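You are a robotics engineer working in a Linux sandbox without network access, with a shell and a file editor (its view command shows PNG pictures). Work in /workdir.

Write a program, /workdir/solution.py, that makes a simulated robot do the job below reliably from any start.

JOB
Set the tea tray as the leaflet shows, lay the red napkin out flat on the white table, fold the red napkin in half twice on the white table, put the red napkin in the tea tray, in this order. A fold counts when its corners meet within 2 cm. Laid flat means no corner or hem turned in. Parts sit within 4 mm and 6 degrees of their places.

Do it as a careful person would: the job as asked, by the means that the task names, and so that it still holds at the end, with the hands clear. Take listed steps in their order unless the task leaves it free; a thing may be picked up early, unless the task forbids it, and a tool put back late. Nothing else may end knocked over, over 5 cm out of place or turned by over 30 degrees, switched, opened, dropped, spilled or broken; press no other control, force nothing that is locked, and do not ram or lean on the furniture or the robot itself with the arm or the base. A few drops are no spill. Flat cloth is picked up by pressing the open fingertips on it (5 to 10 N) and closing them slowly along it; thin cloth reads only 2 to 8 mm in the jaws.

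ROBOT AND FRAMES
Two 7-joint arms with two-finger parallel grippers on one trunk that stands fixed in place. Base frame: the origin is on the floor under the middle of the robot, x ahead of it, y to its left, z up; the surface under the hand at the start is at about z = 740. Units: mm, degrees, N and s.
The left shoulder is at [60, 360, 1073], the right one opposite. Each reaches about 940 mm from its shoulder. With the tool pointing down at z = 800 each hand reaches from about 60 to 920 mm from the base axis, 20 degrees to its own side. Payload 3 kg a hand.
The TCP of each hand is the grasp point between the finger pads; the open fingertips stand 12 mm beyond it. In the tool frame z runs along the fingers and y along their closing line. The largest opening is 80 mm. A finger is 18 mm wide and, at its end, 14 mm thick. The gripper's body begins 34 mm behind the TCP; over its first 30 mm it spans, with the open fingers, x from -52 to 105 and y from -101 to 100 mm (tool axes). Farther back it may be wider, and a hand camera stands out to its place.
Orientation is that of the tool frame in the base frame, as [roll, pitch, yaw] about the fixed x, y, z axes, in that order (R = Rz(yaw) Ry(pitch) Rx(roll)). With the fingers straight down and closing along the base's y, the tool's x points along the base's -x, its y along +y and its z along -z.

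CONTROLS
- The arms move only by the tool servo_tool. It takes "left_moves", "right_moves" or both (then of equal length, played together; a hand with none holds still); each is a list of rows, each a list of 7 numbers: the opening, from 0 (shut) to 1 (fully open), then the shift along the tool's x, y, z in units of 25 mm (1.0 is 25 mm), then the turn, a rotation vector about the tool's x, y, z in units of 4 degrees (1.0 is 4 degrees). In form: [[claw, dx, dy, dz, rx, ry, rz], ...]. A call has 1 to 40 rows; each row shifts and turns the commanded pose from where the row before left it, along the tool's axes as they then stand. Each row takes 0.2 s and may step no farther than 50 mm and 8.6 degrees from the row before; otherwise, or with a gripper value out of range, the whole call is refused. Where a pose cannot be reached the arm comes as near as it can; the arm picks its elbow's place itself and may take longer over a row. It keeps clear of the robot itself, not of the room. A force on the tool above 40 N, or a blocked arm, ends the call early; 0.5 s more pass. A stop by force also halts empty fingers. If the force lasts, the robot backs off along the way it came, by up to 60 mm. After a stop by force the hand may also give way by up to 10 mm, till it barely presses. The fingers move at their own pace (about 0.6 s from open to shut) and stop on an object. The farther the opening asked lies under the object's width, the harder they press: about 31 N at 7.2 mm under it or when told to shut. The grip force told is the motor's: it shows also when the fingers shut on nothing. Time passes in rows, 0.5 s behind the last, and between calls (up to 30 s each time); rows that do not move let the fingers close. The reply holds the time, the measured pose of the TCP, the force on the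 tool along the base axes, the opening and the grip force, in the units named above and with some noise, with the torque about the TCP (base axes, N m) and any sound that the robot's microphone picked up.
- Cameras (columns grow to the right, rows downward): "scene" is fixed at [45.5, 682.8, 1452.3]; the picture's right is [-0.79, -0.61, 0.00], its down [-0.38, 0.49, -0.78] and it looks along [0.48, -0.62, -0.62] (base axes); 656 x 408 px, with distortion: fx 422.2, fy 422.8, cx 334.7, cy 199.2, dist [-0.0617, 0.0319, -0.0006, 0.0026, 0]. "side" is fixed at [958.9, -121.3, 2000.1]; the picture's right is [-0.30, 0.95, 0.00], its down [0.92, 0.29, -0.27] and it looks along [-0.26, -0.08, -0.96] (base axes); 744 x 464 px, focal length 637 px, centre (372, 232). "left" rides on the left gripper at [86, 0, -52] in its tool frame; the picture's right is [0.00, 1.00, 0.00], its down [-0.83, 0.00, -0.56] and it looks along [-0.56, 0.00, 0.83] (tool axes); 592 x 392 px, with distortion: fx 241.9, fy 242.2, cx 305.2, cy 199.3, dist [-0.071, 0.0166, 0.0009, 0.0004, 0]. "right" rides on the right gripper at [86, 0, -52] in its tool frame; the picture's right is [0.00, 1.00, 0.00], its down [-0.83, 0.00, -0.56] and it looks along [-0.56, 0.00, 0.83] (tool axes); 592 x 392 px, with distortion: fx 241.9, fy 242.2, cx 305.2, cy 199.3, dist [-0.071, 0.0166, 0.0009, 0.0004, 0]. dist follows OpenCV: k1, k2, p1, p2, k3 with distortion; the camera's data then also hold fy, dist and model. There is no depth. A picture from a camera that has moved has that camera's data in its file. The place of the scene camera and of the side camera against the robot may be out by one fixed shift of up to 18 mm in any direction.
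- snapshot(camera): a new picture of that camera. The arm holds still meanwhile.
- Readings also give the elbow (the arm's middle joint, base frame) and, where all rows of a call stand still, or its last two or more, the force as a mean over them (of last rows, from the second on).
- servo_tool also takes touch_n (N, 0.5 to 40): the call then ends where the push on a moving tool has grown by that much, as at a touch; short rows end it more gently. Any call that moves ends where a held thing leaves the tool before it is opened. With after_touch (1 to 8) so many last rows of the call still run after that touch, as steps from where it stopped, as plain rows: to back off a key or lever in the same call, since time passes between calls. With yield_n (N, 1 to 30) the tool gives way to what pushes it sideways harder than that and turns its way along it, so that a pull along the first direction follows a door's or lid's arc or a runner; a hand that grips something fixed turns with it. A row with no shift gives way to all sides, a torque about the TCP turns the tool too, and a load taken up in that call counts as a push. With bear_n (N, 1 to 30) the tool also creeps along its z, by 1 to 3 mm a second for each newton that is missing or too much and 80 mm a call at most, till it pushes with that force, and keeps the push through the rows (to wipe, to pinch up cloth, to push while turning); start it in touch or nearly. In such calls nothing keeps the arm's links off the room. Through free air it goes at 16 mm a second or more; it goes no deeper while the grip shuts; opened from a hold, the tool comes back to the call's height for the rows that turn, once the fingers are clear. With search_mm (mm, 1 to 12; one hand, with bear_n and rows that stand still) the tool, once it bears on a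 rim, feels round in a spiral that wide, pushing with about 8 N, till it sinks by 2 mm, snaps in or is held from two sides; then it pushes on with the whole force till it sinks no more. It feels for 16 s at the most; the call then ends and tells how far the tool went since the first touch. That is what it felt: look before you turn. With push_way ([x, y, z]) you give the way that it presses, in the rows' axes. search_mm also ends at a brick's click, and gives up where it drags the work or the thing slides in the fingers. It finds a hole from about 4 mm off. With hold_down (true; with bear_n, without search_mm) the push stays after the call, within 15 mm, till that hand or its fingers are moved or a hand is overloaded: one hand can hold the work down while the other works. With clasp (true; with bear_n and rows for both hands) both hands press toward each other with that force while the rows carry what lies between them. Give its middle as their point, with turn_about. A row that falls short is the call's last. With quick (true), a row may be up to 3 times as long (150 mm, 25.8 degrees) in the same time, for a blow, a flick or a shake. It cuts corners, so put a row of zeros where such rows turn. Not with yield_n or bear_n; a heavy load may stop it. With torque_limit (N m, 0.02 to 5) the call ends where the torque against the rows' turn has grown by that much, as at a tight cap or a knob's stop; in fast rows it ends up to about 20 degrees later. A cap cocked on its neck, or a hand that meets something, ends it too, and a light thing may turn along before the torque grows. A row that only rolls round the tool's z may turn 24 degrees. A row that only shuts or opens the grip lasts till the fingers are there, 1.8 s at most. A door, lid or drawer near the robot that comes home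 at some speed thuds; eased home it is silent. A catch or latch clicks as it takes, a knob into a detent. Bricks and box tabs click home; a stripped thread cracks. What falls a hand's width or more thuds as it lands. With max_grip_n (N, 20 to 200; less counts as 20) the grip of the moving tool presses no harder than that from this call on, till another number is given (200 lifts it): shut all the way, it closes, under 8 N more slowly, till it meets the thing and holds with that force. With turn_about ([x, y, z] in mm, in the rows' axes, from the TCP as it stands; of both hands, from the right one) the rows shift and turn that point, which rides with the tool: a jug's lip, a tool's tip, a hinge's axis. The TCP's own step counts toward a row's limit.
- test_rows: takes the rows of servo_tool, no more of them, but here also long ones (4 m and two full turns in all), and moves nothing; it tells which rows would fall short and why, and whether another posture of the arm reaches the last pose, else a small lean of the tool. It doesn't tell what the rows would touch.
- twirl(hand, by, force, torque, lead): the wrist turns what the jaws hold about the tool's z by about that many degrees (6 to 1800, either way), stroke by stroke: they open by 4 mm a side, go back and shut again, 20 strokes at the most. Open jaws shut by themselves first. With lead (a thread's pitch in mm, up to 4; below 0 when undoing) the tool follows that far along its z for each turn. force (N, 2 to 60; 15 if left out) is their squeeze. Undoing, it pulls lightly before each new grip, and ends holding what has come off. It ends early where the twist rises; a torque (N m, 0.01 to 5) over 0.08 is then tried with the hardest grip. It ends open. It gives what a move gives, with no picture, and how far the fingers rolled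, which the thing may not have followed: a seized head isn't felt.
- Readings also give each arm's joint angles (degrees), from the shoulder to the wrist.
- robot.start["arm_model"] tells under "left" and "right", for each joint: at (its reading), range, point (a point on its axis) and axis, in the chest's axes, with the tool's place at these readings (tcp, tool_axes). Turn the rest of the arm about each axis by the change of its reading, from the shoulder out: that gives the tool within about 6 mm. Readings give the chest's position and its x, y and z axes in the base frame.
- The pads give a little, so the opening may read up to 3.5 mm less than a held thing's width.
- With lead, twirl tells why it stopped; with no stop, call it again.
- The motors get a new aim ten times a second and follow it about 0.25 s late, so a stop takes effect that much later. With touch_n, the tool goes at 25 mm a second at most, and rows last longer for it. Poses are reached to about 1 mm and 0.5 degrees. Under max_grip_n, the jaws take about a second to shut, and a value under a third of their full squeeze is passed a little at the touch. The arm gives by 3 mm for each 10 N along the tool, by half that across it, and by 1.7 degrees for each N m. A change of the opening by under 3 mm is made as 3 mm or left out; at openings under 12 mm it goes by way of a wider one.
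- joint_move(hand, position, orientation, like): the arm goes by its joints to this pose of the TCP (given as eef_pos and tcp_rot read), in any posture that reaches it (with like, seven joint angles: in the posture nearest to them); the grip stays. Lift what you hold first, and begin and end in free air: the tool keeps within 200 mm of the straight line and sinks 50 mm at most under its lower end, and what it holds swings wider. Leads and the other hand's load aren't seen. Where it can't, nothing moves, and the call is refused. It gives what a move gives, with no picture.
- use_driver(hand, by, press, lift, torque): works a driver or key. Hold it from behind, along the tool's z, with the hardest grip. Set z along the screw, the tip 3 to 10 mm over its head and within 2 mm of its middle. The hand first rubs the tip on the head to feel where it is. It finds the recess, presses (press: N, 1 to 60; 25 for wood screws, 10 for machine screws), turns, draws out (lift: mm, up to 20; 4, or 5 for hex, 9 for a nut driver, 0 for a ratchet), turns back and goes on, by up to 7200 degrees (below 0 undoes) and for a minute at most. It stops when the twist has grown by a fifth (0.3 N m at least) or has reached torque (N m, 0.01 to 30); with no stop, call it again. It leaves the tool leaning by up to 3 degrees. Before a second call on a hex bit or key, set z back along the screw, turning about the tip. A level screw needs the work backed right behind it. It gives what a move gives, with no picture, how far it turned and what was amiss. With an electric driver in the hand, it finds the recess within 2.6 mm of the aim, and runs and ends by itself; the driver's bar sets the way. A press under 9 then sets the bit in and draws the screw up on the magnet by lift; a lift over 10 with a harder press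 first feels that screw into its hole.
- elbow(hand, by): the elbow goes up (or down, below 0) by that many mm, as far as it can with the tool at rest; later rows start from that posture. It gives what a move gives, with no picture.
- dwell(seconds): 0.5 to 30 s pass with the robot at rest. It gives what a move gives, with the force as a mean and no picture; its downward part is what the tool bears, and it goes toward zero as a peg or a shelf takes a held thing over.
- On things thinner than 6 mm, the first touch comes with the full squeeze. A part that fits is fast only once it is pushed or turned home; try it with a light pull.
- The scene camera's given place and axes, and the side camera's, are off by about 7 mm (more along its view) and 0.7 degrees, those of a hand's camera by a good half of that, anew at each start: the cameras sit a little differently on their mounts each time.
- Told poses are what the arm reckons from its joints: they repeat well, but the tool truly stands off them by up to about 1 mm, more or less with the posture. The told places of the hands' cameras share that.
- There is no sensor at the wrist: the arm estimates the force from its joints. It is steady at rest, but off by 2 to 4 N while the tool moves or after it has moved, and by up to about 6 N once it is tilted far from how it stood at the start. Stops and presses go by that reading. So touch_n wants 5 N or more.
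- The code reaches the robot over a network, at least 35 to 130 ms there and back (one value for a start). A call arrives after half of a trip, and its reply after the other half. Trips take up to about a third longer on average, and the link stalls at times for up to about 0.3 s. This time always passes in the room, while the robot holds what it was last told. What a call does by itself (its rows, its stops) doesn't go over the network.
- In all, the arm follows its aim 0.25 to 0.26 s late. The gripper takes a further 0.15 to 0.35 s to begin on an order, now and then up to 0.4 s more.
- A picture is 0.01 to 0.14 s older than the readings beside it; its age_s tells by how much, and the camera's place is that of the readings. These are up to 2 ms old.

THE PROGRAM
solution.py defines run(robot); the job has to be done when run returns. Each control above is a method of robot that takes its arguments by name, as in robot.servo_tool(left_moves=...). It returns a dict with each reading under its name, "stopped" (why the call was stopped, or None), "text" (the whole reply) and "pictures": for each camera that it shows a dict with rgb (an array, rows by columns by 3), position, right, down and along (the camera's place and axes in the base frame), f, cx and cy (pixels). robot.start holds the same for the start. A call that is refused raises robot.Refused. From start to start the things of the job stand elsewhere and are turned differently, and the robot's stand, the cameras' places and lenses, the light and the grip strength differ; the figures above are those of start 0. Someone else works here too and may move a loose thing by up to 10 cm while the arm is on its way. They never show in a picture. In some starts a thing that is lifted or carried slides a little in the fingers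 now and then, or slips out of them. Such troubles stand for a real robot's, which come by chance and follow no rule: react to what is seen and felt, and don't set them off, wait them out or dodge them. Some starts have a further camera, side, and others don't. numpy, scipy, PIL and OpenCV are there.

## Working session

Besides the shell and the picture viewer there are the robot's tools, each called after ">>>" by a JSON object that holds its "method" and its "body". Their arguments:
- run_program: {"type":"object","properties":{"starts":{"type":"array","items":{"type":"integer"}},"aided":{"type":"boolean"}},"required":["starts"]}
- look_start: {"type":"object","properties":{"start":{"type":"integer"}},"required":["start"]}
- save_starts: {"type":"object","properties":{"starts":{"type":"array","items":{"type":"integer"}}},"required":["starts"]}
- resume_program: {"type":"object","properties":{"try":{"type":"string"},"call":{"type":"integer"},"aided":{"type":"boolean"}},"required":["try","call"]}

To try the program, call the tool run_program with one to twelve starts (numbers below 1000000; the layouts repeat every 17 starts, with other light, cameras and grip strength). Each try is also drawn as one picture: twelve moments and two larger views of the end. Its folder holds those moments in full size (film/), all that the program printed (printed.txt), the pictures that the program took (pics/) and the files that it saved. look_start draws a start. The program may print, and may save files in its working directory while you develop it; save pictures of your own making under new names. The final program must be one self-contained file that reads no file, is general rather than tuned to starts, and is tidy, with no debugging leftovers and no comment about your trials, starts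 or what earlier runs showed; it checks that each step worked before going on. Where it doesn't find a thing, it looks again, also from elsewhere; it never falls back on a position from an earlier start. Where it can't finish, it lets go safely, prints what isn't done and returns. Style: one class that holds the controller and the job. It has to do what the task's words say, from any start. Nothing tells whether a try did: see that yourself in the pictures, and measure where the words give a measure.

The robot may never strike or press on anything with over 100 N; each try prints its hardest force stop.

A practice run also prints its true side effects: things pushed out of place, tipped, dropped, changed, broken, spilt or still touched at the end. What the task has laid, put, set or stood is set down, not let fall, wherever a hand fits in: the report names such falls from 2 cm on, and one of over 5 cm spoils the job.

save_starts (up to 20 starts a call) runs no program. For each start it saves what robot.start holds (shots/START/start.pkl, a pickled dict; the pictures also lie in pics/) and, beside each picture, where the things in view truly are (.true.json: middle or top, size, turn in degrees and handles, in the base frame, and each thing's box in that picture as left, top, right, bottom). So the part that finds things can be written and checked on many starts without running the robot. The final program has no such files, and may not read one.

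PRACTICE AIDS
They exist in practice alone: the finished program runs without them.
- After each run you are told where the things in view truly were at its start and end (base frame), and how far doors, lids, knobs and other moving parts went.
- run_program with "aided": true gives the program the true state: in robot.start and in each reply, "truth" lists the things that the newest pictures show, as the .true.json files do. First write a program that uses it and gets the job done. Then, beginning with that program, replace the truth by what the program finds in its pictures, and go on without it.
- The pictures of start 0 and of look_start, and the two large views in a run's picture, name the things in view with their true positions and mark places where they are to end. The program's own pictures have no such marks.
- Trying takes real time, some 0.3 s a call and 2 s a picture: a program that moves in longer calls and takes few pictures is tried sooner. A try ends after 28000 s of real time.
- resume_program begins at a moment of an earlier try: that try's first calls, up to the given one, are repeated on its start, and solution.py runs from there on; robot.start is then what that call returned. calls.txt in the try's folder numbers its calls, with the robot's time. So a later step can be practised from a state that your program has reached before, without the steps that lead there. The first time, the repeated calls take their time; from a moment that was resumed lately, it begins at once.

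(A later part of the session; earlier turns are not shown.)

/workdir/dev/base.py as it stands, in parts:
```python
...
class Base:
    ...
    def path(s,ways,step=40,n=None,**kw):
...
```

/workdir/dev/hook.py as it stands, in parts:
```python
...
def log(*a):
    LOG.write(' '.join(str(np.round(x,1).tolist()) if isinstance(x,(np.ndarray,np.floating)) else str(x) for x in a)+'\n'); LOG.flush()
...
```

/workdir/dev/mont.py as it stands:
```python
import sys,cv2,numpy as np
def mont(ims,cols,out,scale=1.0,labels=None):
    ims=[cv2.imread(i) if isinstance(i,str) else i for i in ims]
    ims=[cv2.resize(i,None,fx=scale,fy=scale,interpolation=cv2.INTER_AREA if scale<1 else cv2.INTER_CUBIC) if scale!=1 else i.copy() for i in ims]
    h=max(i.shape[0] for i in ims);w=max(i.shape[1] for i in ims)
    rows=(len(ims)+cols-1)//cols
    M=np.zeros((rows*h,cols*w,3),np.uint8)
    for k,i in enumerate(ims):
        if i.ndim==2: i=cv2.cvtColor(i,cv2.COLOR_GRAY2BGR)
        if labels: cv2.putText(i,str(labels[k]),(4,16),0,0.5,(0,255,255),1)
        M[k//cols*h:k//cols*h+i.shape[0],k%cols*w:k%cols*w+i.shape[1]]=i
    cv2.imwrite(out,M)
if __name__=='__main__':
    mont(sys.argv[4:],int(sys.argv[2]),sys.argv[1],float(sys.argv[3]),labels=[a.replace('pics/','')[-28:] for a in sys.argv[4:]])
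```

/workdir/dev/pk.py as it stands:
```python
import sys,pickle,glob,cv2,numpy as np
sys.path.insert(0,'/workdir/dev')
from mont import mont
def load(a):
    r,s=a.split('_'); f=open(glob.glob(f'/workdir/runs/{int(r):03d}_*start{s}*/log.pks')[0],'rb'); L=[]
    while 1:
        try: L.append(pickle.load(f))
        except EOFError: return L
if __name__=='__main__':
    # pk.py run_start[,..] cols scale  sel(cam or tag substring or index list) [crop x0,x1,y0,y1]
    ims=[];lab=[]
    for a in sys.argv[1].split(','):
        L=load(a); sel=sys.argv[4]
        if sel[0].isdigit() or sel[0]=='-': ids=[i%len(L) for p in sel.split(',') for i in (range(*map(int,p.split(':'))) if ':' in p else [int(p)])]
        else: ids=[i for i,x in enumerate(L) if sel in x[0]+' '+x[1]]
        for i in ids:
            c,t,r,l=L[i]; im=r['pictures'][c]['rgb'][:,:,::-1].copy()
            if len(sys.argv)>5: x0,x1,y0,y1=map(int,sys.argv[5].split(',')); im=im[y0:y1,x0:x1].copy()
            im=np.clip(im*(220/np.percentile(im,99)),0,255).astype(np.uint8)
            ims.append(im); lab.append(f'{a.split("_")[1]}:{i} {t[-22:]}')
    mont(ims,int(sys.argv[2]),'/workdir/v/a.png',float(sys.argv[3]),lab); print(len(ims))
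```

>>> {"method": "run_program", "body": {"starts": [0,1,2,3,4,5,6,7,8,9,10,11], "aided": true}}

```text
start 0: the program ran to its end; ended at 259 s after 118 calls; force stops 0; side effects: none; picture: runs/022_start0/film.png
truly, at the start (base frame, mm): tea glass middle [531.0, 30.0, 784.0], turned -82.0 degrees; tea infuser middle [610.0, -426.0, 776.0], turned -148.0 degrees; sugar pot middle [525.0, -297.0, 768.0], turned -134.0 degrees; sugar pot lid middle [522.0, -53.0, 756.0], turned 75.0 degrees; milk jug middle [496.0, -150.0, 774.0], turned 91.0 degrees; red napkin middle [694.0, 279.0, 744.0], its own corners [[735.0, 251.0, 741.0], [798.0, 460.0, 741.0], [662.0, 246.0, 741.0], [583.0, 105.0, 741.0]], 70% lying open; white table top [775.0, -67.0, 740.0], turned 90.0 degrees; tea tray top [725.0, -112.0, 747.0], turned -90.0 degrees; tea tray middle [725.0, -160.0, 750.0], turned -90.0 degrees
truly, at the end (base frame, mm): tea glass middle [813.0, -288.0, 791.0], turned -82.0 degrees; tea infuser middle [610.0, -426.0, 776.0], turned -148.0 degrees; sugar pot middle [525.0, -297.0, 768.0], turned -134.0 degrees; sugar pot lid middle [639.0, -289.0, 763.0], turned 75.0 degrees; milk jug middle [496.0, -150.0, 774.0], turned 91.0 degrees; red napkin middle [729.0, -101.0, 752.0], its own corners [[797.0, -19.0, 748.0], [814.0, -43.0, 750.0], [798.0, -25.0, 749.0], [788.0, -18.0, 749.0]], 25% lying open; white table top [775.0, -67.0, 740.0], turned 90.0 degrees; tea tray top [725.0, -112.0, 747.0], turned -90.0 degrees; pizza box lid flap middle [658.0, 590.0, 741.0], turned to 0.0 degrees (shut 90.0, open 0.0); pizza box right lid wing middle [540.0, 709.0, 741.0], turned to 0.0 degrees (shut 90.0, open 0.0)
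truly, parts that move: pizza box lid flap turns from 90 (shut) to 0 (open) degrees: 0 at the start, 0 to 0 on the way, 0 at the end; pizza box right lid wing turns from 90 (shut) to 0 (open) degrees: 0 at the start, 0 to 0 on the way, 0 at the end; pizza box lid turns from 90 (shut) to 0 (open) degrees: 0 at the start, 0 to 0 on the way, 0 at the end; pizza box left lid wing turns from 90 (shut) to 0 (open) degrees: 0 at the start, 0 to 0 on the way, 0 at the end

start 1: the program ran to its end; ended at 280 s after 122 calls; force stops 0; side effects: none; picture: runs/022_start1/film.png
truly, at the start (base frame, mm): tea glass middle [505.0, -33.0, 784.0], turned 56.0 degrees; tea infuser middle [534.0, -444.0, 776.0], turned 124.0 degrees; sugar pot middle [532.0, -573.0, 768.0], turned -118.0 degrees; sugar pot lid middle [513.0, -275.0, 756.0], turned -137.0 degrees; milk jug middle [499.0, -177.0, 774.0], turned 156.0 degrees; red napkin middle [755.0, 161.0, 744.0], its own corners [[794.0, 128.0, 741.0], [869.0, 336.0, 741.0], [722.0, 130.0, 741.0], [634.0, -7.0, 741.0]], 71% lying open; white table top [775.0, -167.0, 740.0], turned 90.0 degrees; tea tray top [725.0, -212.0, 747.0], turned -90.0 degrees; tea tray middle [725.0, -260.0, 750.0], turned -90.0 degrees
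truly, at the end (base frame, mm): tea glass middle [506.0, -34.0, 784.0], turned 52.0 degrees; tea infuser middle [534.0, -444.0, 776.0], turned 124.0 degrees; sugar pot middle [532.0, -573.0, 768.0], turned -118.0 degrees; sugar pot lid middle [638.0, -389.0, 763.0], turned -137.0 degrees; milk jug middle [499.0, -177.0, 774.0], turned 156.0 degrees; red napkin middle [714.0, -190.0, 751.0], its own corners [[770.0, -88.0, 748.0], [788.0, -130.0, 750.0], [774.0, -115.0, 749.0], [756.0, -87.0, 748.0]], 28% lying open; white table top [775.0, -167.0, 740.0], turned 90.0 degrees; tea tray top [725.0, -212.0, 747.0], turned -90.0 degrees; pizza box right lid wing middle [540.0, 609.0, 741.0], turned to 0.0 degrees (shut 90.0, open 0.0); pizza box lid flap middle [658.0, 490.0, 741.0], turned to 0.0 degrees (shut 90.0, open 0.0); pizza box lid middle [658.0, 613.0, 741.0], turned to 0.0 degrees (shut 90.0, open 0.0)
truly, parts that move: pizza box right lid wing turns from 90 (shut) to 0 (open) degrees: 0 at the start, 0 to 0 on the way, 0 at the end; pizza box lid flap turns from 90 (shut) to 0 (open) degrees: 0 at the start, 0 to 0 on the way, 0 at the end; pizza box lid turns from 90 (shut) to 0 (open) degrees: 0 at the start, 0 to 0 on the way, 0 at the end; pizza box left lid wing turns from 90 (shut) to 0 (open) degrees: 0 at the start, 0 to 0 on the way, 0 at the end; pizza box right back ear turns from 90 (shut) to 0 (open) degrees: 0 at the start, 0 to 0 on the way, 0 at the end

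start 2: the program ran to its end; ended at 247 s after 120 calls; force stops 0; side effects: none; picture: runs/022_start2/film.png
truly, at the start (base frame, mm): tea glass middle [459.0, -109.0, 784.0], turned 72.0 degrees; tea infuser middle [479.0, -538.0, 776.0], turned -97.0 degrees; sugar pot middle [464.0, -427.0, 768.0], turned -91.0 degrees; sugar pot lid middle [456.0, -192.0, 756.0], turned 86.0 degrees; milk jug middle [457.0, -340.0, 774.0], turned -67.0 degrees; red napkin middle [684.0, 133.0, 744.0], its own corners [[712.0, 90.0, 741.0], [843.0, 268.0, 741.0], [643.0, 113.0, 741.0], [520.0, 8.0, 741.0]], 71% lying open; white table top [725.0, -217.0, 740.0], turned 90.0 degrees; tea tray top [675.0, -262.0, 747.0], turned -90.0 degrees; tea tray middle [675.0, -310.0, 750.0], turned -90.0 degrees; pizza box lid flap middle [608.0, 440.0, 741.0], turned to 0.0 degrees (shut 90.0, open 0.0)
truly, at the end (base frame, mm): tea glass middle [761.0, -439.0, 791.0], turned 72.0 degrees; tea infuser middle [479.0, -538.0, 776.0], turned -97.0 degrees; sugar pot middle [464.0, -427.0, 768.0], turned -91.0 degrees; sugar pot lid middle [472.0, -248.0, 756.0], turned 83.0 degrees; milk jug middle [457.0, -340.0, 774.0], turned -67.0 degrees; red napkin middle [665.0, -260.0, 753.0], its own corners [[768.0, -217.0, 748.0], [742.0, -194.0, 748.0], [732.0, -175.0, 748.0], [725.0, -194.0, 748.0]], 25% lying open; white table top [725.0, -217.0, 740.0], turned 90.0 degrees; tea tray top [675.0, -262.0, 747.0], turned -90.0 degrees; pizza box right lid wing middle [490.0, 559.0, 741.0], turned to 0.0 degrees (shut 90.0, open 0.0); pizza box lid flap middle [608.0, 440.0, 741.0], turned to 0.0 degrees (shut 90.0, open 0.0); pizza box lid middle [608.0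, 563.0, 741.0], turned to 0.0 degrees (shut 90.0, open 0.0); pizza box right back ear middle [481.0, 690.0, 741.0], turned to 0.0 degrees (shut 90.0, open 0.0); pizza box back wall middle [608.0, 690.0, 741.0], turned to -0.0 degrees (shut 90.0, open 0.0); tea tray middle [675.0, -310.0, 750.0], turned -90.0 degrees; pizza box left lid wing middle [725.0, 559.0, 741.0], turned to 0.0 degrees (shut 90.0, open 0.0)
truly, parts that move: pizza box lid flap turns from 90 (shut) to 0 (open) degrees: 0 at the start, 0 to 0 on the way, 0 at the end; pizza box right lid wing turns from 90 (shut) to 0 (open) degrees: 0 at the start, 0 to 0 on the way, 0 at the end; pizza box lid turns from 90 (shut) to 0 (open) degrees: 0 at the start, 0 to 0 on the way, 0 at the end; pizza box right back ear turns from 90 (shut) to 0 (open) degrees: 0 at the start, 0 to 0 on the way, 0 at the end; pizza box back wall turns from 90 (shut) to 0 (open) degrees: -0 at the start, -0 to -0 on the way, -0 at the end; pizza box left lid wing turns from 90 (shut) to 0 (open) degrees: 0 at the start, 0 to 0 on the way, 0 at the end

start 3: the program ran to its end; ended at 281 s after 124 calls; force stops 0; side effects: none; picture: runs/022_start3/film.png
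truly, at the start (base frame, mm): tea glass middle [481.0, -27.0, 784.0], turned -146.0 degrees; tea infuser middle [570.0, -508.0, 776.0], turned 27.0 degrees; sugar pot middle [539.0, -332.0, 768.0], turned 103.0 degrees; sugar pot lid middle [539.0, -120.0, 756.0], turned -78.0 degrees; milk jug middle [511.0, -244.0, 774.0], turned 112.0 degrees; red napkin middle [669.0, 195.0, 744.0], its own corners [[701.0, 156.0, 741.0], [819.0, 341.0, 741.0], [630.0, 172.0, 741.0], [514.0, 59.0, 741.0]], 71% lying open; white table top [775.0, -167.0, 740.0], turned 90.0 degrees; tea tray top [725.0, -212.0, 747.0], turned -90.0 degrees; tea tray middle [725.0, -260.0, 750.0], turned -90.0 degrees
truly, at the end (base frame, mm): tea glass middle [812.0, -389.0, 791.0], turned -146.0 degrees; tea infuser middle [570.0, -508.0, 776.0], turned 27.0 degrees; sugar pot middle [539.0, -332.0, 768.0], turned 103.0 degrees; sugar pot lid middle [638.0, -389.0, 763.0], turned -78.0 degrees; milk jug middle [511.0, -244.0, 774.0], turned 112.0 degrees; red napkin middle [728.0, -204.0, 753.0], its own corners [[801.0, -122.0, 748.0], [812.0, -149.0, 749.0], [808.0, -131.0, 751.0], [773.0, -127.0, 748.0]], 25% lying open; white table top [775.0, -167.0, 740.0], turned 90.0 degrees; tea tray top [725.0, -212.0, 747.0], turned -90.0 degrees; pizza box right lid wing middle [540.0, 609.0, 741.0], turned to 0.0 degrees (shut 90.0, open 0.0); pizza box lid flap middle [658.0, 490.0, 741.0], turned to 0.0 degrees (shut 90.0, open 0.0); pizza box lid middle [658.0, 613.0, 741.0], turned to 0.0 degrees (shut 90.0, open 0.0)
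truly, parts that move: pizza box right lid wing turns from 90 (shut) to 0 (open) degrees: 0 at the start, 0 to 0 on the way, 0 at the end; pizza box lid flap turns from 90 (shut) to 0 (open) degrees: 0 at the start, 0 to 0 on the way, 0 at the end; pizza box lid turns from 90 (shut) to 0 (open) degrees: 0 at the start, 0 to 0 on the way, 0 at the end; pizza box left lid wing turns from 90 (shut) to 0 (open) degrees: 0 at the start, 0 to 0 on the way, 0 at the end

start 4: the program ran to its end; ended at 256 s after 120 calls; force stops 0; side effects: none; picture: runs/022_start4/film.png
truly, at the start (base frame, mm): tea glass middle [372.0, -89.0, 784.0], turned 69.0 degrees; tea infuser middle [379.0, -534.0, 776.0], turned -179.0 degrees; sugar pot middle [490.0, -608.0, 768.0], turned -135.0 degrees; sugar pot lid middle [388.0, -200.0, 756.0], turned 163.0 degrees; milk jug middle [329.0, -315.0, 774.0], turned 27.0 degrees; red napkin middle [588.0, 85.0, 744.0], its own corners [[623.0, 48.0, 741.0], [724.0, 243.0, 741.0], [551.0, 58.0, 741.0], [447.0, -65.0, 741.0]], 70% lying open; white table top [625.0, -217.0, 740.0], turned 90.0 degrees; tea tray top [575.0, -262.0, 747.0], turned -90.0 degrees; tea tray middle [575.0, -310.0, 750.0], turned -90.0 degrees
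truly, at the end (base frame, mm): tea glass middle [661.0, -440.0, 791.0], turned 69.0 degrees; tea infuser middle [379.0, -534.0, 776.0], turned -179.0 degrees; sugar pot middle [490.0, -608.0, 768.0], turned -135.0 degrees; sugar pot lid middle [488.0, -439.0, 763.0], turned 164.0 degrees; milk jug middle [329.0, -315.0, 774.0], turned 27.0 degrees; red napkin middle [569.0, -257.0, 753.0], its own corners [[620.0, -170.0, 748.0], [652.0, -187.0, 748.0], [636.0, -170.0, 748.0], [597.0, -158.0, 748.0]], 27% lying open; white table top [625.0, -217.0, 740.0], turned 90.0 degrees; tea tray top [575.0, -262.0, 747.0], turned -90.0 degrees; pizza box lid flap middle [508.0, 440.0, 741.0], turned to 0.0 degrees (shut 90.0, open 0.0); pizza box right lid wing middle [390.0, 559.0, 741.0], turned to 0.0 degrees (shut 90.0, open 0.0); pizza box lid middle [508.0, 563.0, 741.0], turned to 0.0 degrees (shut 90.0, open 0.0); tea tray middle [575.0, -310.0, 750.0], turned -90.0 degrees; pizza box left lid wing middle [625.0, 559.0, 741.0], turned to 0.0 degrees (shut 90.0, open 0.0); pizza box right back ear middle [381.0, 690.0, 741.0], turned to 0.0 degrees (shut 90.0, open 0.0); pizza box back wall middle [508.0, 690.0, 741.0], turned to -0.0 degrees (shut 90.0, open 0.0); pizza box left back ear middle [635.0, 690.0, 741.0], turned to 0.0 degrees (shut 90.0, open 0.0)
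truly, parts that move: pizza box lid flap turns from 90 (shut) to 0 (open) degrees: 0 at the start, 0 to 0 on the way, 0 at the end; pizza box right lid wing turns from 90 (shut) to 0 (open) degrees: 0 at the start, 0 to 0 on the way, 0 at the end; pizza box lid turns from 90 (shut) to 0 (open) degrees: 0 at the start, 0 to 0 on the way, 0 at the end; pizza box left lid wing turns from 90 (shut) to 0 (open) degrees: 0 at the start, 0 to 0 on the way, 0 at the end; pizza box right back ear turns from 90 (shut) to 0 (open) degrees: 0 at the start, 0 to 0 on the way, 0 at the end; pizza box back wall turns from 90 (shut) to 0 (open) degrees: -0 at the start, -0 to -0 on the way, -0 at the end; pizza box left back ear turns from 90 (shut) to 0 (open) degrees: 0 at the start, 0 to 0 on the way, 0 at the end

start 5: the program ran to its end; ended at 296 s after 142 calls; force stops 1, the hardest at 40 N; side effects: none; picture: runs/022_start5/film.png
truly, at the start (base frame, mm): tea glass middle [466.0, -47.0, 784.0], turned -137.0 degrees; tea infuser middle [492.0, -502.0, 776.0], turned -153.0 degrees; sugar pot middle [471.0, -365.0, 768.0], turned -169.0 degrees; sugar pot lid middle [452.0, -154.0, 756.0], turned -41.0 degrees; milk jug middle [461.0, -252.0, 774.0], turned 153.0 degrees; red napkin middle [624.0, 192.0, 744.0], its own corners [[663.0, 162.0, 741.0], [733.0, 370.0, 741.0], [591.0, 160.0, 741.0], [507.0, 21.0, 741.0]], 71% lying open; white table top [725.0, -167.0, 740.0], turned 90.0 degrees; tea tray top [675.0, -212.0, 747.0], turned -90.0 degrees; tea tray middle [675.0, -260.0, 750.0], turned -90.0 degrees; leaflet middle [948.0, -350.0, 873.0], turned -90.0 degrees
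truly, at the end (base frame, mm): tea glass middle [757.0, -373.0, 791.0], turned -137.0 degrees; tea infuser middle [492.0, -502.0, 776.0], turned -153.0 degrees; sugar pot middle [471.0, -365.0, 768.0], turned -169.0 degrees; sugar pot lid middle [583.0, -369.0, 763.0], turned -40.0 degrees; milk jug middle [461.0, -252.0, 774.0], turned 153.0 degrees; red napkin middle [625.0, 27.0, 744.0], its own corners [[709.0, 82.0, 741.0], [718.0, 83.0, 741.0], [705.0, 106.0, 741.0], [654.0, 78.0, 741.0]], 28% lying open; white table top [725.0, -167.0, 740.0], turned 90.0 degrees; tea tray top [672.0, -194.0, 747.0], turned -91.0 degrees; pizza box right lid wing middle [491.0, 609.0, 741.0], turned to 0.0 degrees (shut 90.0, open 0.0); pizza box lid flap middle [608.0, 490.0, 741.0], turned to 0.0 degrees (shut 90.0, open 0.0); pizza box lid middle [608.0, 612.0, 741.0], turned to 0.0 degrees (shut 90.0, open 0.0)
truly, parts that move: pizza box right lid wing turns from 90 (shut) to 0 (open) degrees: 0 at the start, 0 to 0 on the way, 0 at the end; pizza box lid flap turns from 90 (shut) to 0 (open) degrees: 0 at the start, 0 to 0 on the way, 0 at the end; pizza box lid turns from 90 (shut) to 0 (open) degrees: 0 at the start, 0 to 0 on the way, 0 at the end; pizza box left lid wing turns from 90 (shut) to 0 (open) degrees: 0 at the start, 0 to 0 on the way, 0 at the end; pizza box right back ear turns from 90 (shut) to 0 (open) degrees: 0 at the start, 0 to 0 on the way, 0 at the end

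start 6: the program ran to its end; ended at 241 s after 116 calls; force stops 0; side effects: none; picture: runs/022_start6/film.png
truly, at the start (base frame, mm): tea glass middle [416.0, 10.0, 784.0], turned 124.0 degrees; tea infuser middle [437.0, -465.0, 776.0], turned 53.0 degrees; sugar pot middle [417.0, -356.0, 768.0], turned 29.0 degrees; sugar pot lid middle [424.0, -104.0, 756.0], turned 105.0 degrees; milk jug middle [437.0, -193.0, 774.0], turned 101.0 degrees; red napkin middle [546.0, 214.0, 744.0], its own corners [[584.0, 180.0, 741.0], [671.0, 381.0, 741.0], [512.0, 185.0, 741.0], [416.0, 53.0, 741.0]], 70% lying open; white table top [675.0, -117.0, 740.0], turned 90.0 degrees; tea tray top [625.0, -162.0, 747.0], turned -90.0 degrees; tea tray middle [625.0, -210.0, 750.0], turned -90.0 degrees; leaflet middle [891.0, -250.0, 873.0], turned -87.0 degrees
truly, at the end (base frame, mm): tea glass middle [710.0, -339.0, 791.0], turned 123.0 degrees; tea infuser middle [437.0, -465.0, 776.0], turned 53.0 degrees; sugar pot middle [417.0, -356.0, 768.0], turned 29.0 degrees; sugar pot lid middle [539.0, -339.0, 763.0], turned 105.0 degrees; milk jug middle [437.0, -193.0, 774.0], turned 101.0 degrees; red napkin middle [613.0, -149.0, 751.0], its own corners [[676.0, -59.0, 748.0], [704.0, -93.0, 748.0], [687.0, -74.0, 748.0], [645.0, -51.0, 748.0]], 28% lying open; white table top [675.0, -117.0, 740.0], turned 90.0 degrees; tea tray top [625.0, -162.0, 747.0], turned -90.0 degrees; pizza box lid flap middle [558.0, 540.0, 741.0], turned to 0.0 degrees (shut 90.0, open 0.0); pizza box right lid wing middle [440.0, 659.0, 741.0], turned to 0.0 degrees (shut 90.0, open 0.0); pizza box lid middle [558.0, 663.0, 741.0], turned to 0.0 degrees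 (shut 90.0, open 0.0); pizza box left lid wing middle [675.0, 659.0, 741.0], turned to 0.0 degrees (shut 90.0, open 0.0)
truly, parts that move: pizza box lid flap turns from 90 (shut) to 0 (open) degrees: 0 at the start, 0 to 0 on the way, 0 at the end; pizza box right lid wing turns from 90 (shut) to 0 (open) degrees: 0 at the start, 0 to 0 on the way, 0 at the end; pizza box lid turns from 90 (shut) to 0 (open) degrees: 0 at the start, 0 to 0 on the way, 0 at the end; pizza box left lid wing turns from 90 (shut) to 0 (open) degrees: 0 at the start, 0 to 0 on the way, 0 at the end

start 7: the program crashed; ended at 151 s after 76 calls; force stops 0; side effects: none; picture: runs/022_start7/film.png
truly, at the start (base frame, mm): tea glass middle [322.0, 116.0, 784.0], turned -125.0 degrees; tea infuser middle [422.0, -413.0, 776.0], turned 170.0 degrees; sugar pot middle [341.0, -216.0, 768.0], turned 89.0 degrees; sugar pot lid middle [290.0, 19.0, 756.0], turned -133.0 degrees; milk jug middle [325.0, -80.0, 774.0], turned 97.0 degrees; red napkin middle [443.0, 328.0, 744.0], its own corners [[479.0, 292.0, 741.0], [579.0, 486.0, 741.0], [406.0, 302.0, 741.0], [301.0, 178.0, 741.0]], 70% lying open; white table top [575.0, -17.0, 740.0], turned 90.0 degrees; tea tray top [525.0, -62.0, 747.0], turned -90.0 degrees; leaflet middle [782.0, -232.0, 873.0], turned -88.0 degrees; tea tray middle [525.0, -110.0, 750.0], turned -90.0 degrees
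truly, at the end (base frame, mm): tea glass middle [611.0, -239.0, 791.0], turned -125.0 degrees; tea infuser middle [422.0, -413.0, 776.0], turned 170.0 degrees; sugar pot middle [341.0, -216.0, 768.0], turned 89.0 degrees; sugar pot lid middle [438.0, -238.0, 763.0], turned -133.0 degrees; milk jug middle [325.0, -80.0, 774.0], turned 97.0 degrees; red napkin middle [382.0, 294.0, 741.0], its own corners [[449.0, 129.0, 742.0], [466.0, 440.0, 742.0], [462.0, 446.0, 741.0], [443.0, 134.0, 741.0]], 52% lying open; white table top [575.0, -17.0, 740.0], turned 90.0 degrees; tea tray top [525.0, -62.0, 747.0], turned -90.0 degrees; pizza box lid flap middle [458.0, 640.0, 741.0], turned to 0.0 degrees (shut 90.0, open 0.0); pizza box right lid wing middle [341.0, 759.0, 741.0], turned to 0.0 degrees (shut 90.0, open 0.0); pizza box lid middle [458.0, 762.0, 741.0], turned to 0.0 degrees (shut 90.0, open 0.0); pizza box left lid wing middle [575.0, 759.0, 741.0], turned to 0.0 degrees (shut 90.0, open 0.0)
truly, parts that move: pizza box lid flap turns from 90 (shut) to 0 (open) degrees: 0 at the start, 0 to 0 on the way, 0 at the end; pizza box lid turns from 90 (shut) to 0 (open) degrees: 0 at the start, 0 to 0 on the way, 0 at the end; pizza box right lid wing turns from 90 (shut) to 0 (open) degrees: 0 at the start, 0 to 0 on the way, 0 at the end; pizza box left lid wing turns from 90 (shut) to 0 (open) degrees: 0 at the start, 0 to 0 on the way, 0 at the end
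Traceback (most recent call last):
  File "solution.py", line 371, in run
    s.park('right'); n=s.see_napkin(s.work_spot()); s.cor('fold1')
                       ~~~~~~~~~~~~^^^^^^^^^^^^^^^
  File "solution.py", line 314, in see_napkin
    n=super().see_napkin(around,hand); s.truth(f"c{np.round(n['centre']-s.tray[:2])} yaw {n['yaw']} size {n['size'].round()} gap {n['gaps'].max():.0f} area {n['area']/310**2:.2f}"); return n
  File "solution.py", line 218, in see_napkin
    raise RuntimeError("the napkin cannot be found")
RuntimeError: the napkin cannot be found

start 8: the program ran to its end; ended at 251 s after 120 calls; force stops 0; side effects: none; picture: runs/022_start8/film.png
truly, at the start (base frame, mm): tea glass middle [434.0, -35.0, 784.0], turned 114.0 degrees; tea infuser middle [467.0, -451.0, 776.0], turned 146.0 degrees; sugar pot middle [435.0, -319.0, 768.0], turned 94.0 degrees; sugar pot lid middle [401.0, -123.0, 756.0], turned 77.0 degrees; milk jug middle [443.0, -208.0, 774.0], turned -90.0 degrees; red napkin middle [637.0, 171.0, 744.0], its own corners [[671.0, 133.0, 741.0], [777.0, 326.0, 741.0], [600.0, 146.0, 741.0], [492.0, 25.0, 741.0]], 70% lying open; white table top [675.0, -117.0, 740.0], turned 90.0 degrees; tea tray top [625.0, -162.0, 747.0], turned -90.0 degrees; tea tray middle [625.0, -210.0, 750.0], turned -90.0 degrees; leaflet middle [892.0, -188.0, 873.0], turned -89.0 degrees
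truly, at the end (base frame, mm): tea glass middle [711.0, -340.0, 791.0], turned 113.0 degrees; tea infuser middle [467.0, -451.0, 776.0], turned 146.0 degrees; sugar pot middle [435.0, -319.0, 768.0], turned 94.0 degrees; sugar pot lid middle [538.0, -338.0, 763.0], turned 78.0 degrees; milk jug middle [443.0, -208.0, 774.0], turned -90.0 degrees; red napkin middle [616.0, -154.0, 753.0], its own corners [[691.0, -77.0, 748.0], [696.0, -95.0, 750.0], [684.0, -76.0, 748.0], [664.0, -61.0, 748.0]], 25% lying open; white table top [675.0, -117.0, 740.0], turned 90.0 degrees; tea tray top [625.0, -162.0, 747.0], turned -90.0 degrees; pizza box lid flap middle [558.0, 540.0, 741.0], turned to 0.0 degrees (shut 90.0, open 0.0); pizza box right lid wing middle [441.0, 659.0, 741.0], turned to 0.0 degrees (shut 90.0, open 0.0); pizza box lid middle [558.0, 662.0, 741.0], turned to 0.0 degrees (shut 90.0, open 0.0); pizza box left lid wing middle [675.0, 659.0, 741.0], turned to 0.0 degrees (shut 90.0, open 0.0); tea tray middle [625.0, -210.0, 750.0], turned -90.0 degrees
truly, parts that move: pizza box lid flap turns from 90 (shut) to 0 (open) degrees: 0 at the start, 0 to 0 on the way, 0 at the end; pizza box right lid wing turns from 90 (shut) to 0 (open) degrees: 0 at the start, 0 to 0 on the way, 0 at the end; pizza box lid turns from 90 (shut) to 0 (open) degrees: 0 at the start, 0 to 0 on the way, 0 at the end; pizza box left lid wing turns from 90 (shut) to 0 (open) degrees: 0 at the start, 0 to 0 on the way, 0 at the end

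start 9: the program ran to its end; ended at 246 s after 114 calls; force stops 1, the hardest at 40 N; side effects: none; picture: runs/022_start9/film.png
truly, at the start (base frame, mm): tea glass middle [511.0, -114.0, 784.0], turned -93.0 degrees; tea infuser middle [504.0, -400.0, 776.0], turned 177.0 degrees; sugar pot middle [654.0, -578.0, 768.0], turned -51.0 degrees; sugar pot lid middle [539.0, -194.0, 756.0], turned 80.0 degrees; milk jug middle [540.0, -300.0, 774.0], turned 167.0 degrees; red napkin middle [666.0, 147.0, 744.0], its own corners [[705.0, 116.0, 741.0], [780.0, 322.0, 741.0], [633.0, 117.0, 741.0], [545.0, -21.0, 741.0]], 70% lying open; white table top [775.0, -217.0, 740.0], turned 90.0 degrees; tea tray top [725.0, -262.0, 747.0], turned -90.0 degrees; tea tray middle [725.0, -310.0, 750.0], turned -90.0 degrees
truly, at the end (base frame, mm): tea glass middle [807.0, -412.0, 791.0], turned -94.0 degrees; tea infuser middle [504.0, -400.0, 776.0], turned 177.0 degrees; sugar pot middle [654.0, -578.0, 768.0], turned -51.0 degrees; sugar pot lid middle [634.0, -411.0, 763.0], turned 80.0 degrees; milk jug middle [540.0, -300.0, 774.0], turned 167.0 degrees; red napkin middle [686.0, -19.0, 744.0], its own corners [[761.0, 55.0, 741.0], [775.0, 37.0, 741.0], [747.0, 59.0, 741.0], [712.0, 63.0, 741.0]], 27% lying open; white table top [775.0, -217.0, 740.0], turned 90.0 degrees; tea tray top [722.0, -234.0, 747.0], turned -90.0 degrees; pizza box right lid wing middle [540.0, 559.0, 741.0], turned to 0.0 degrees (shut 90.0, open 0.0); pizza box lid flap middle [658.0, 440.0, 741.0], turned to 0.0 degrees (shut 90.0, open 0.0); pizza box lid middle [658.0, 563.0, 741.0], turned to 0.0 degrees (shut 90.0, open 0.0)
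truly, parts that move: pizza box right lid wing turns from 90 (shut) to 0 (open) degrees: 0 at the start, 0 to 0 on the way, 0 at the end; pizza box lid flap turns from 90 (shut) to 0 (open) degrees: 0 at the start, 0 to 0 on the way, 0 at the end; pizza box lid turns from 90 (shut) to 0 (open) degrees: 0 at the start, 0 to 0 on the way, 0 at the end; pizza box left lid wing turns from 90 (shut) to 0 (open) degrees: 0 at the start, 0 to 0 on the way, 0 at the end; pizza box right back ear turns from 90 (shut) to 0 (open) degrees: 0 at the start, 0 to 0 on the way, 0 at the end; pizza box back wall turns from 90 (shut) to 0 (open) degrees: -0 at the start, -0 to -0 on the way, -0 at the end

start 10: the program ran to its end; ended at 265 s after 120 calls; force stops 0; side effects: none; picture: runs/022_start10/film.png
truly, at the start (base frame, mm): tea glass middle [419.0, 82.0, 784.0], turned -104.0 degrees; tea infuser middle [539.0, -453.0, 776.0], turned 56.0 degrees; sugar pot middle [481.0, -341.0, 768.0], turned 2.0 degrees; sugar pot lid middle [477.0, -37.0, 756.0], turned 53.0 degrees; milk jug middle [488.0, -256.0, 774.0], turned -174.0 degrees; red napkin middle [611.0, 226.0, 744.0], its own corners [[643.0, 189.0, 741.0], [757.0, 375.0, 741.0], [572.0, 202.0, 741.0], [460.0, 85.0, 741.0]], 72% lying open; white table top [725.0, -117.0, 740.0], turned 90.0 degrees; tea tray top [675.0, -162.0, 747.0], turned -90.0 degrees; tea tray middle [675.0, -210.0, 750.0], turned -90.0 degrees
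truly, at the end (base frame, mm): tea glass middle [761.0, -339.0, 791.0], turned -104.0 degrees; tea infuser middle [539.0, -453.0, 776.0], turned 56.0 degrees; sugar pot middle [481.0, -341.0, 768.0], turned 2.0 degrees; sugar pot lid middle [588.0, -339.0, 763.0], turned 53.0 degrees; milk jug middle [488.0, -256.0, 774.0], turned -174.0 degrees; red napkin middle [665.0, -142.0, 751.0], its own corners [[783.0, -79.0, 748.0], [738.0, -96.0, 751.0], [730.0, -95.0, 749.0], [744.0, -64.0, 748.0]], 29% lying open; white table top [725.0, -117.0, 740.0], turned 90.0 degrees; tea tray top [675.0, -162.0, 747.0], turned -90.0 degrees; pizza box lid flap middle [608.0, 540.0, 741.0], turned to 0.0 degrees (shut 90.0, open 0.0); pizza box right lid wing middle [490.0, 659.0, 741.0], turned to 0.0 degrees (shut 90.0, open 0.0); pizza box lid middle [608.0, 663.0, 741.0], turned to 0.0 degrees (shut 90.0, open 0.0)
truly, parts that move: pizza box lid flap turns from 90 (shut) to 0 (open) degrees: 0 at the start, 0 to 0 on the way, 0 at the end; pizza box right lid wing turns from 90 (shut) to 0 (open) degrees: 0 at the start, 0 to 0 on the way, 0 at the end; pizza box lid turns from 90 (shut) to 0 (open) degrees: 0 at the start, 0 to 0 on the way, 0 at the end; pizza box left lid wing turns from 90 (shut) to 0 (open) degrees: 0 at the start, 0 to 0 on the way, 0 at the end; pizza box right back ear turns from 90 (shut) to 0 (open) degrees: 0 at the start, 0 to 0 on the way, 0 at the end; pizza box back wall turns from 90 (shut) to 0 (open) degrees: -0 at the start, -0 to -0 on the way, -0 at the end

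start 11: the program ran to its end; ended at 240 s after 112 calls; force stops 1, the hardest at 40 N; side effects: none; picture: runs/022_start11/film.png
truly, at the start (base frame, mm): tea glass middle [480.0, 73.0, 784.0], turned 149.0 degrees; tea infuser middle [482.0, -365.0, 776.0], turned 76.0 degrees; sugar pot middle [462.0, -239.0, 768.0], turned 86.0 degrees; sugar pot lid middle [483.0, -22.0, 756.0], turned 60.0 degrees; milk jug middle [468.0, -133.0, 774.0], turned -178.0 degrees; red napkin middle [622.0, 289.0, 744.0], its own corners [[662.0, 258.0, 741.0], [736.0, 464.0, 741.0], [589.0, 257.0, 741.0], [503.0, 120.0, 741.0]], 71% lying open; white table top [725.0, -67.0, 740.0], turned 90.0 degrees; tea tray top [675.0, -112.0, 747.0], turned -90.0 degrees; tea tray middle [675.0, -160.0, 750.0], turned -90.0 degrees; leaflet middle [934.0, -174.0, 873.0], turned -87.0 degrees
truly, at the end (base frame, mm): tea glass middle [790.0, -453.0, 791.0], turned 148.0 degrees; tea infuser middle [482.0, -365.0, 776.0], turned 76.0 degrees; sugar pot middle [462.0, -239.0, 768.0], turned 86.0 degrees; sugar pot lid middle [618.0, -453.0, 763.0], turned 60.0 degrees; milk jug middle [468.0, -133.0, 774.0], turned -178.0 degrees; red napkin middle [665.0, -81.0, 746.0], its own corners [[748.0, -11.0, 741.0], [742.0, -24.0, 743.0], [723.0, -3.0, 742.0], [736.0, -7.0, 741.0]], 21% lying open; white table top [725.0, -67.0, 740.0], turned 90.0 degrees; tea tray top [702.0, -273.0, 747.0], turned -89.0 degrees; pizza box lid flap middle [608.0, 590.0, 741.0], turned to 0.0 degrees (shut 90.0, open 0.0); pizza box right lid wing middle [490.0, 709.0, 741.0], turned to 0.0 degrees (shut 90.0, open 0.0); pizza box lid middle [608.0, 713.0, 741.0], turned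 to 0.0 degrees (shut 90.0, open 0.0); tea tray middle [702.0, -321.0, 750.0], turned -89.0 degrees
truly, parts that move: pizza box lid flap turns from 90 (shut) to 0 (open) degrees: 0 at the start, 0 to 0 on the way, 0 at the end; pizza box right lid wing turns from 90 (shut) to 0 (open) degrees: 0 at the start, 0 to 0 on the way, 0 at the end; pizza box lid turns from 90 (shut) to 0 (open) degrees: 0 at the start, 0 to 0 on the way, 0 at the end; pizza box left lid wing turns from 90 (shut) to 0 (open) degrees: 0 at the start, 0 to 0 on the way, 0 at the end
```

```bash
cd /workdir; for s in 0 1 2 3 4 5 6 7 8 9 10 11; do echo == $s; sed -n '/VAR/,$p' runs/022_start$s/log.txt | grep -E "^(VAR|C |CARRY|OPEN)|STOP" | grep -v "^C up"| sed 's/, /,/g; s/\.0\b//g; s/\[79.[0-9],79.[0-9]\]//' | cut -c1-130; done
```

```text
== 0
VAR 0 80 50 call 59
OPEN [2.4,2.2,2.2,2.2,2.2,2.2]
C fold1 top-bottom [3,-6] [6,-6] top 764 
C turned top-bottom [-5,-3] [-6,-7] top 764 
OPEN [7.4,4.3,2.9,3.6,2.9,3.6]
C fold2 (8,14,1) (3,2,3) (-13,-18,3) (3,2,1) top 763 max 37 
C turned2 (-12,10,1) (0,2,3) (14,-16,3) (-2,4,1) top 763 max 38 
CARRY 50 [7.8,2.9]
C tray (-11,8,9) (-1,1,9) (15,-17,10) (-2,7,8) top 777 max 36 
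== 1
VAR 1 80 50 call 63
OPEN [3.3,3.3,2.3,2.3,2.3,2.3]
C fold1 top-bottom [1,-8] [3,-8] top 765 
C turned top-bottom [-7,-2] [-7,-6] top 765 
OPEN [5.6,4,5,3.3,5,3.3]
C fold2 (12,14,1) (1,0,2) (-15,-12,4) (2,-2,1) top 769 max 37 
C turned2 (-11,14,1) (0,1,2) (9,-16,4) (3,2,1) top 768 max 36 
CARRY 50 [12.5,11.2]
C tray (-16,18,8) (2,-10,9) (16,-25,10) (-2,17,8) top 772 max 54 
== 2
VAR 2 40 50 call 61
OPEN [2,2.2,2,2.2,2,2.2]
C fold1 top-bottom [7,-8] [5,-7] top 756 [80,80]
C turned top-bottom [-7,-7] [-7,-5] top 756 [79,80]
OPEN [3.8,5,3.6,3.6,3.6,3.6]
C fold2 (-21,24,1) (32,7,1) (15,-4,2) (-27,-28,1) top 781 max 69 
C turned2 (-36,-26,0) (-2,36,1) (7,18,1) (31,-26,1) top 776 max 71 [77.6,79.6]
CARRY 50 [3.4,3.4]
C tray (-17,1,8) (-10,20,8) (0,1,8) (26,-22,8) top 779 max 55 [77.6,80]
== 3
VAR 3 80 70 call 65
OPEN [2.4,2.4,2.4,2.2,2.4,2.2]
C fold1 top-bottom [4,-5] [0,-7] top 765 
C turned top-bottom [-5,-4] [-7,0] top 765 
OPEN [11.5,4.8,9.1,2.9,9.1,2.9]
C fold2 (0,32,1) (10,-14,1) (-10,-16,2) (0,-2,1) top 767 max 48 
C turned2 (-31,-1,1) (13,10,1) (15,-9,2) (3,-1,1) top 767 max 47 [77.8,79.7]
CARRY 70 [7.7,5.3]
C tray (-26,5,8) (10,1,11) (14,-17,9) (2,10,8) top 780 max 45 [77.8,79.9]
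== 4
VAR 4 40 70 call 61
OPEN [1.9,2,1.9,2,1.9,2]
C fold1 top-bottom [7,-6] [5,-6] top 756 [80.1,79.6]
C turned top-bottom [-5,-7] [-6,-5] top 756 [80.1,79.6]
OPEN [10.2,2.9,7.1,2.9,7.1,2.9]
C fold2 (16,19,1) (3,-3,1) (-14,-18,1) (-5,1,1) top 765 max 48 [80.1,79.9]
C turned2 (-20,16,1) (4,2,1) (18,-12,1) (-2,-6,1) top 763 max 47 [78,79.9]
CARRY 70 [6,4.9]
C tray (-29,13,8) (10,1,8) (26,-16,8) (-6,1,8) top 780 max 62 [78,79.6]
== 5
VAR 5 40 50 call 83
OPEN [2,2,2,2,2,2]
C fold1 top-bottom [8,-5] [3,-7] top 754 [80,80]
C turned top-bottom [-5,-7] [-8,-4] top 754 [80,80]
OPEN [4.3,4.7,3.9,2.7,3.5,2.7]
C fold2 (-10,43,1) (19,-8,1) (-4,-21,1) (-5,-13,1) top 781 max 64 [80,79.6]
C turned2 (-42,-9,1) (8,19,1) (22,-4,1) (12,-5,1) top 772 max 64 [80,79.6]
  #133 [278] carry right n=1 [623.5,-44.2,772.3] [-179.9,0.1,175] F [-0.2,-0.2,2.1] open 49.5 STOP stopped in row 1 (right hand): 
CARRY 50 [0,0]
C tray (-42,-9,1) (8,19,1) (22,-4,1) (12,-5,1) top 770 max 64 [80,80]
== 6
VAR 6 40 50 call 57
OPEN [2,2,2,2,2,2]
C fold1 top-bottom [6,-6] [3,-6] top 754 [80,80]
C turned top-bottom [-6,-6] [-6,-4] top 754 [79,80]
  #84 [180] midfold left n=16 [553.1,196.4,757.1] [179.3,14.8,92.5] F [-0.5,0.1,3.2] open 14 STOP stopped in row 12 (right hand): 
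  #84 [180] midfold right n=16 [559.5,97.3,756.2] [-179.7,15.6,-87.1] F [-0.4,0,0.1] open 12 STOP stopped in row 12 (right hand): 
OPEN [14,12,3,3.2,3,3.2]
C fold2 (4,39,1) (3,-13,1) (-17,-29,1) (10,4,1) top 781 max 71 [80,80]
C turned2 (-39,4,1) (14,4,1) (30,-16,1) (-4,10,1) top 776 max 72 [78,80]
CARRY 50 [2.5,2.5]
C tray (-33,18,8) (9,-5,8) (26,-24,8) (-2,10,8) top 776 max 72 [78,79.5]
== 7
VAR 7 40 70 call 53
OPEN [1.9,2.2,1.9,2.2,1.9,2.2]
== 8
VAR 8 40 70 call 61
OPEN [1.8,2.1,1.8,2.1,1.8,2.1]
C fold1 top-bottom [4,-8] [4,-9] top 757 [80.1,80.1]
C turned top-bottom [-7,-5] [-8,-5] top 757 [78.9,80.1]
OPEN [6.3,5.1,3,2.7,3,2.7]
C fold2 (2,26,1) (7,-3,1) (-7,-12,4) (-1,-10,1) top 776 max 39 
C turned2 (-26,2,1) (4,7,1) (12,-7,4) (10,-1,1) top 774 max 40 [77.7,79.8]
CARRY 70 [4.5,4.2]
C tray (-20,16,8) (0,1,8) (12,-18,10) (7,0,8) top 779 max 47 [77.7,80.1]
== 9
VAR 9 80 70 call 55
OPEN [2.2,2.6,2.2,2.6,2.2,2.6]
C fold1 top-bottom [6,-7] [6,-4] top 758 
C turned top-bottom [-7,-6] [-3,-6] top 758 
OPEN [4.1,5.5,4.1,2.6,4.1,2.6]
C fold2 (12,30,0) (4,4,7) (-18,-25,1) (1,-10,1) top 764 max 63 
C turned2 (-36,9,1) (-2,6,1) (26,-16,1) (12,2,1) top 762 max 67 
  #105 [228] carry right n=1 [690,-77.2,772.1] [-179.9,-0.1,-178] F [-1.5,2.6,5.4] open 69.6 STOP stopped in row 1 (right hand): t
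CARRY 70 [0,0]
C tray (-37,10,1) (-2,6,1) (26,-16,1) (12,2,1) top 765 max 68 
== 10
VAR 10 80 50 call 61
OPEN [2.3,4.3,2.3,2.6,2.3,2.6]
C fold1 top-bottom [101,-51] [4,1] top 768 
C turned top-bottom [-33,-106] [2,-4] top 769 [78.9,79.5]
OPEN [1.7,4.3,1.7,2.6,1.7,2.6]
C fold2 (15,4,1) (-7,17,3) (-4,18,4) (-4,-38,1) top 769 max 56 
C turned2 (-4,16,1) (-17,-8,3) (-17,-4,4) (38,-2,1) top 769 max 55 
CARRY 50 [3.3,3]
C tray (-5,20,8) (-19,-12,9) (-11,-12,11) (34,4,8) top 772 max 55 
== 11
VAR 11 80 70 call 53
OPEN [2.5,4.9,2.3,2.2,2.3,2.2]
C fold1 top-bottom [2,-5] [4,-5] top 764 [80,80]
C turned top-bottom [-4,-4] [-5,-4] top 764 [80,80]
OPEN [4.5,5.1,3.6,2.9,3.6,2.9]
C fold2 (-2,1,1) (13,14,1) (-5,-4,4) (-7,-12,1) top 783 max 33 [80,80]
C turned2 (-1,-2,1) (-14,14,1) (4,-4,4) (11,-7,1) top 779 max 33 [80,80]
  #103 [221] carry right n=1 [641.9,73.8,771.5] [-179.6,-0.2,-178.8] F [-1.7,0.7,0.7] open 70.9 STOP stopped in row 1 (right hand)
CARRY 70 [2,2]
C tray (-1,4,1) (-14,8,2) (5,-13,3) (11,0,1) top 786 max 28 [80,80]
```

```bash
cd /workdir; for s in 0 1 2 3 4 5 6 8 9 11; do grep -hE "^C up" runs/022_start$s/log.txt | cut -c1-70; done; python3 - <<'EOF'
import sys; sys.path.insert(0,'dev')
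from pk import *
ims=[];lab=[]
for s in (0,1,3,4,9,11):
    L=load(f'22_{s}' if s!=1 else '22_1/../022_start1') if False else None
    f=open(f'/workdir/runs/022_start{s}/log.pks','rb'); L=[]
    while 1:
        try: L.append(pickle.load(f))
        except EOFError: break
    ups=[i for i,x in enumerate(L) if x[1].endswith(' up') and x[0]!='side'][2:]
    i2=[i for i,x in enumerate(L) if i>ups[-1] and 'see_napkin' in x[1]][0]
    for i in ups+[i2]:
        c,t,r,l=L[i]; im=r['pictures'][c]['rgb'][:,:,::-1][20:370,140:470].copy(); ims.append(np.clip(im*(220/np.percentile(im,99)),0,255).astype(np.uint8)); lab.append(f'{s} {c}')
mont(ims,6,'/workdir/v/a.png',.8,lab)
EOF
sed -i 's#_\*start{s}\*/log.pks#_*start{s}/log.pks#' dev/pk.py
```

```text
C up (0,8,10) (-2,0,23) (18,-14,41) (-16,6,13) top 921.0 max 48 [2.9, 
C up (-10,11,9) (0,1,24) (22,-10,42) (-12,-2,14) top 919.0 max 51 [5.0
C up (-27,11,25) (16,4,21) (30,-10,40) (-19,-6,33) top 919.0 max 63 [3
C up (-13,26,1) (4,-10,21) (17,-14,42) (-8,-2,12) top 919.0 max 64 [9.
C up (-3,12,7) (-4,-2,26) (16,-16,43) (-10,6,14) top 918.0 max 50 [7.1
C up (-19,24,1) (11,-4,18) (15,-17,41) (-8,-3,15) top 920.0 max 67 [3.
C up (-8,30,1) (-2,-11,24) (20,-20,42) (-10,2,10) top 918.0 max 70 [3.
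C up (-6,26,1) (-5,-4,23) (18,-19,41) (-8,-2,10) top 920.0 max 65 [3.0
C up (-15,27,1) (5,4,24) (22,-28,58) (-11,-2,12) top 918.0 max 87 [4.1
C up (-6,2,22) (6,12,21) (24,-5,41) (-23,-9,21) top 919.0 max 51 [3.6,
```

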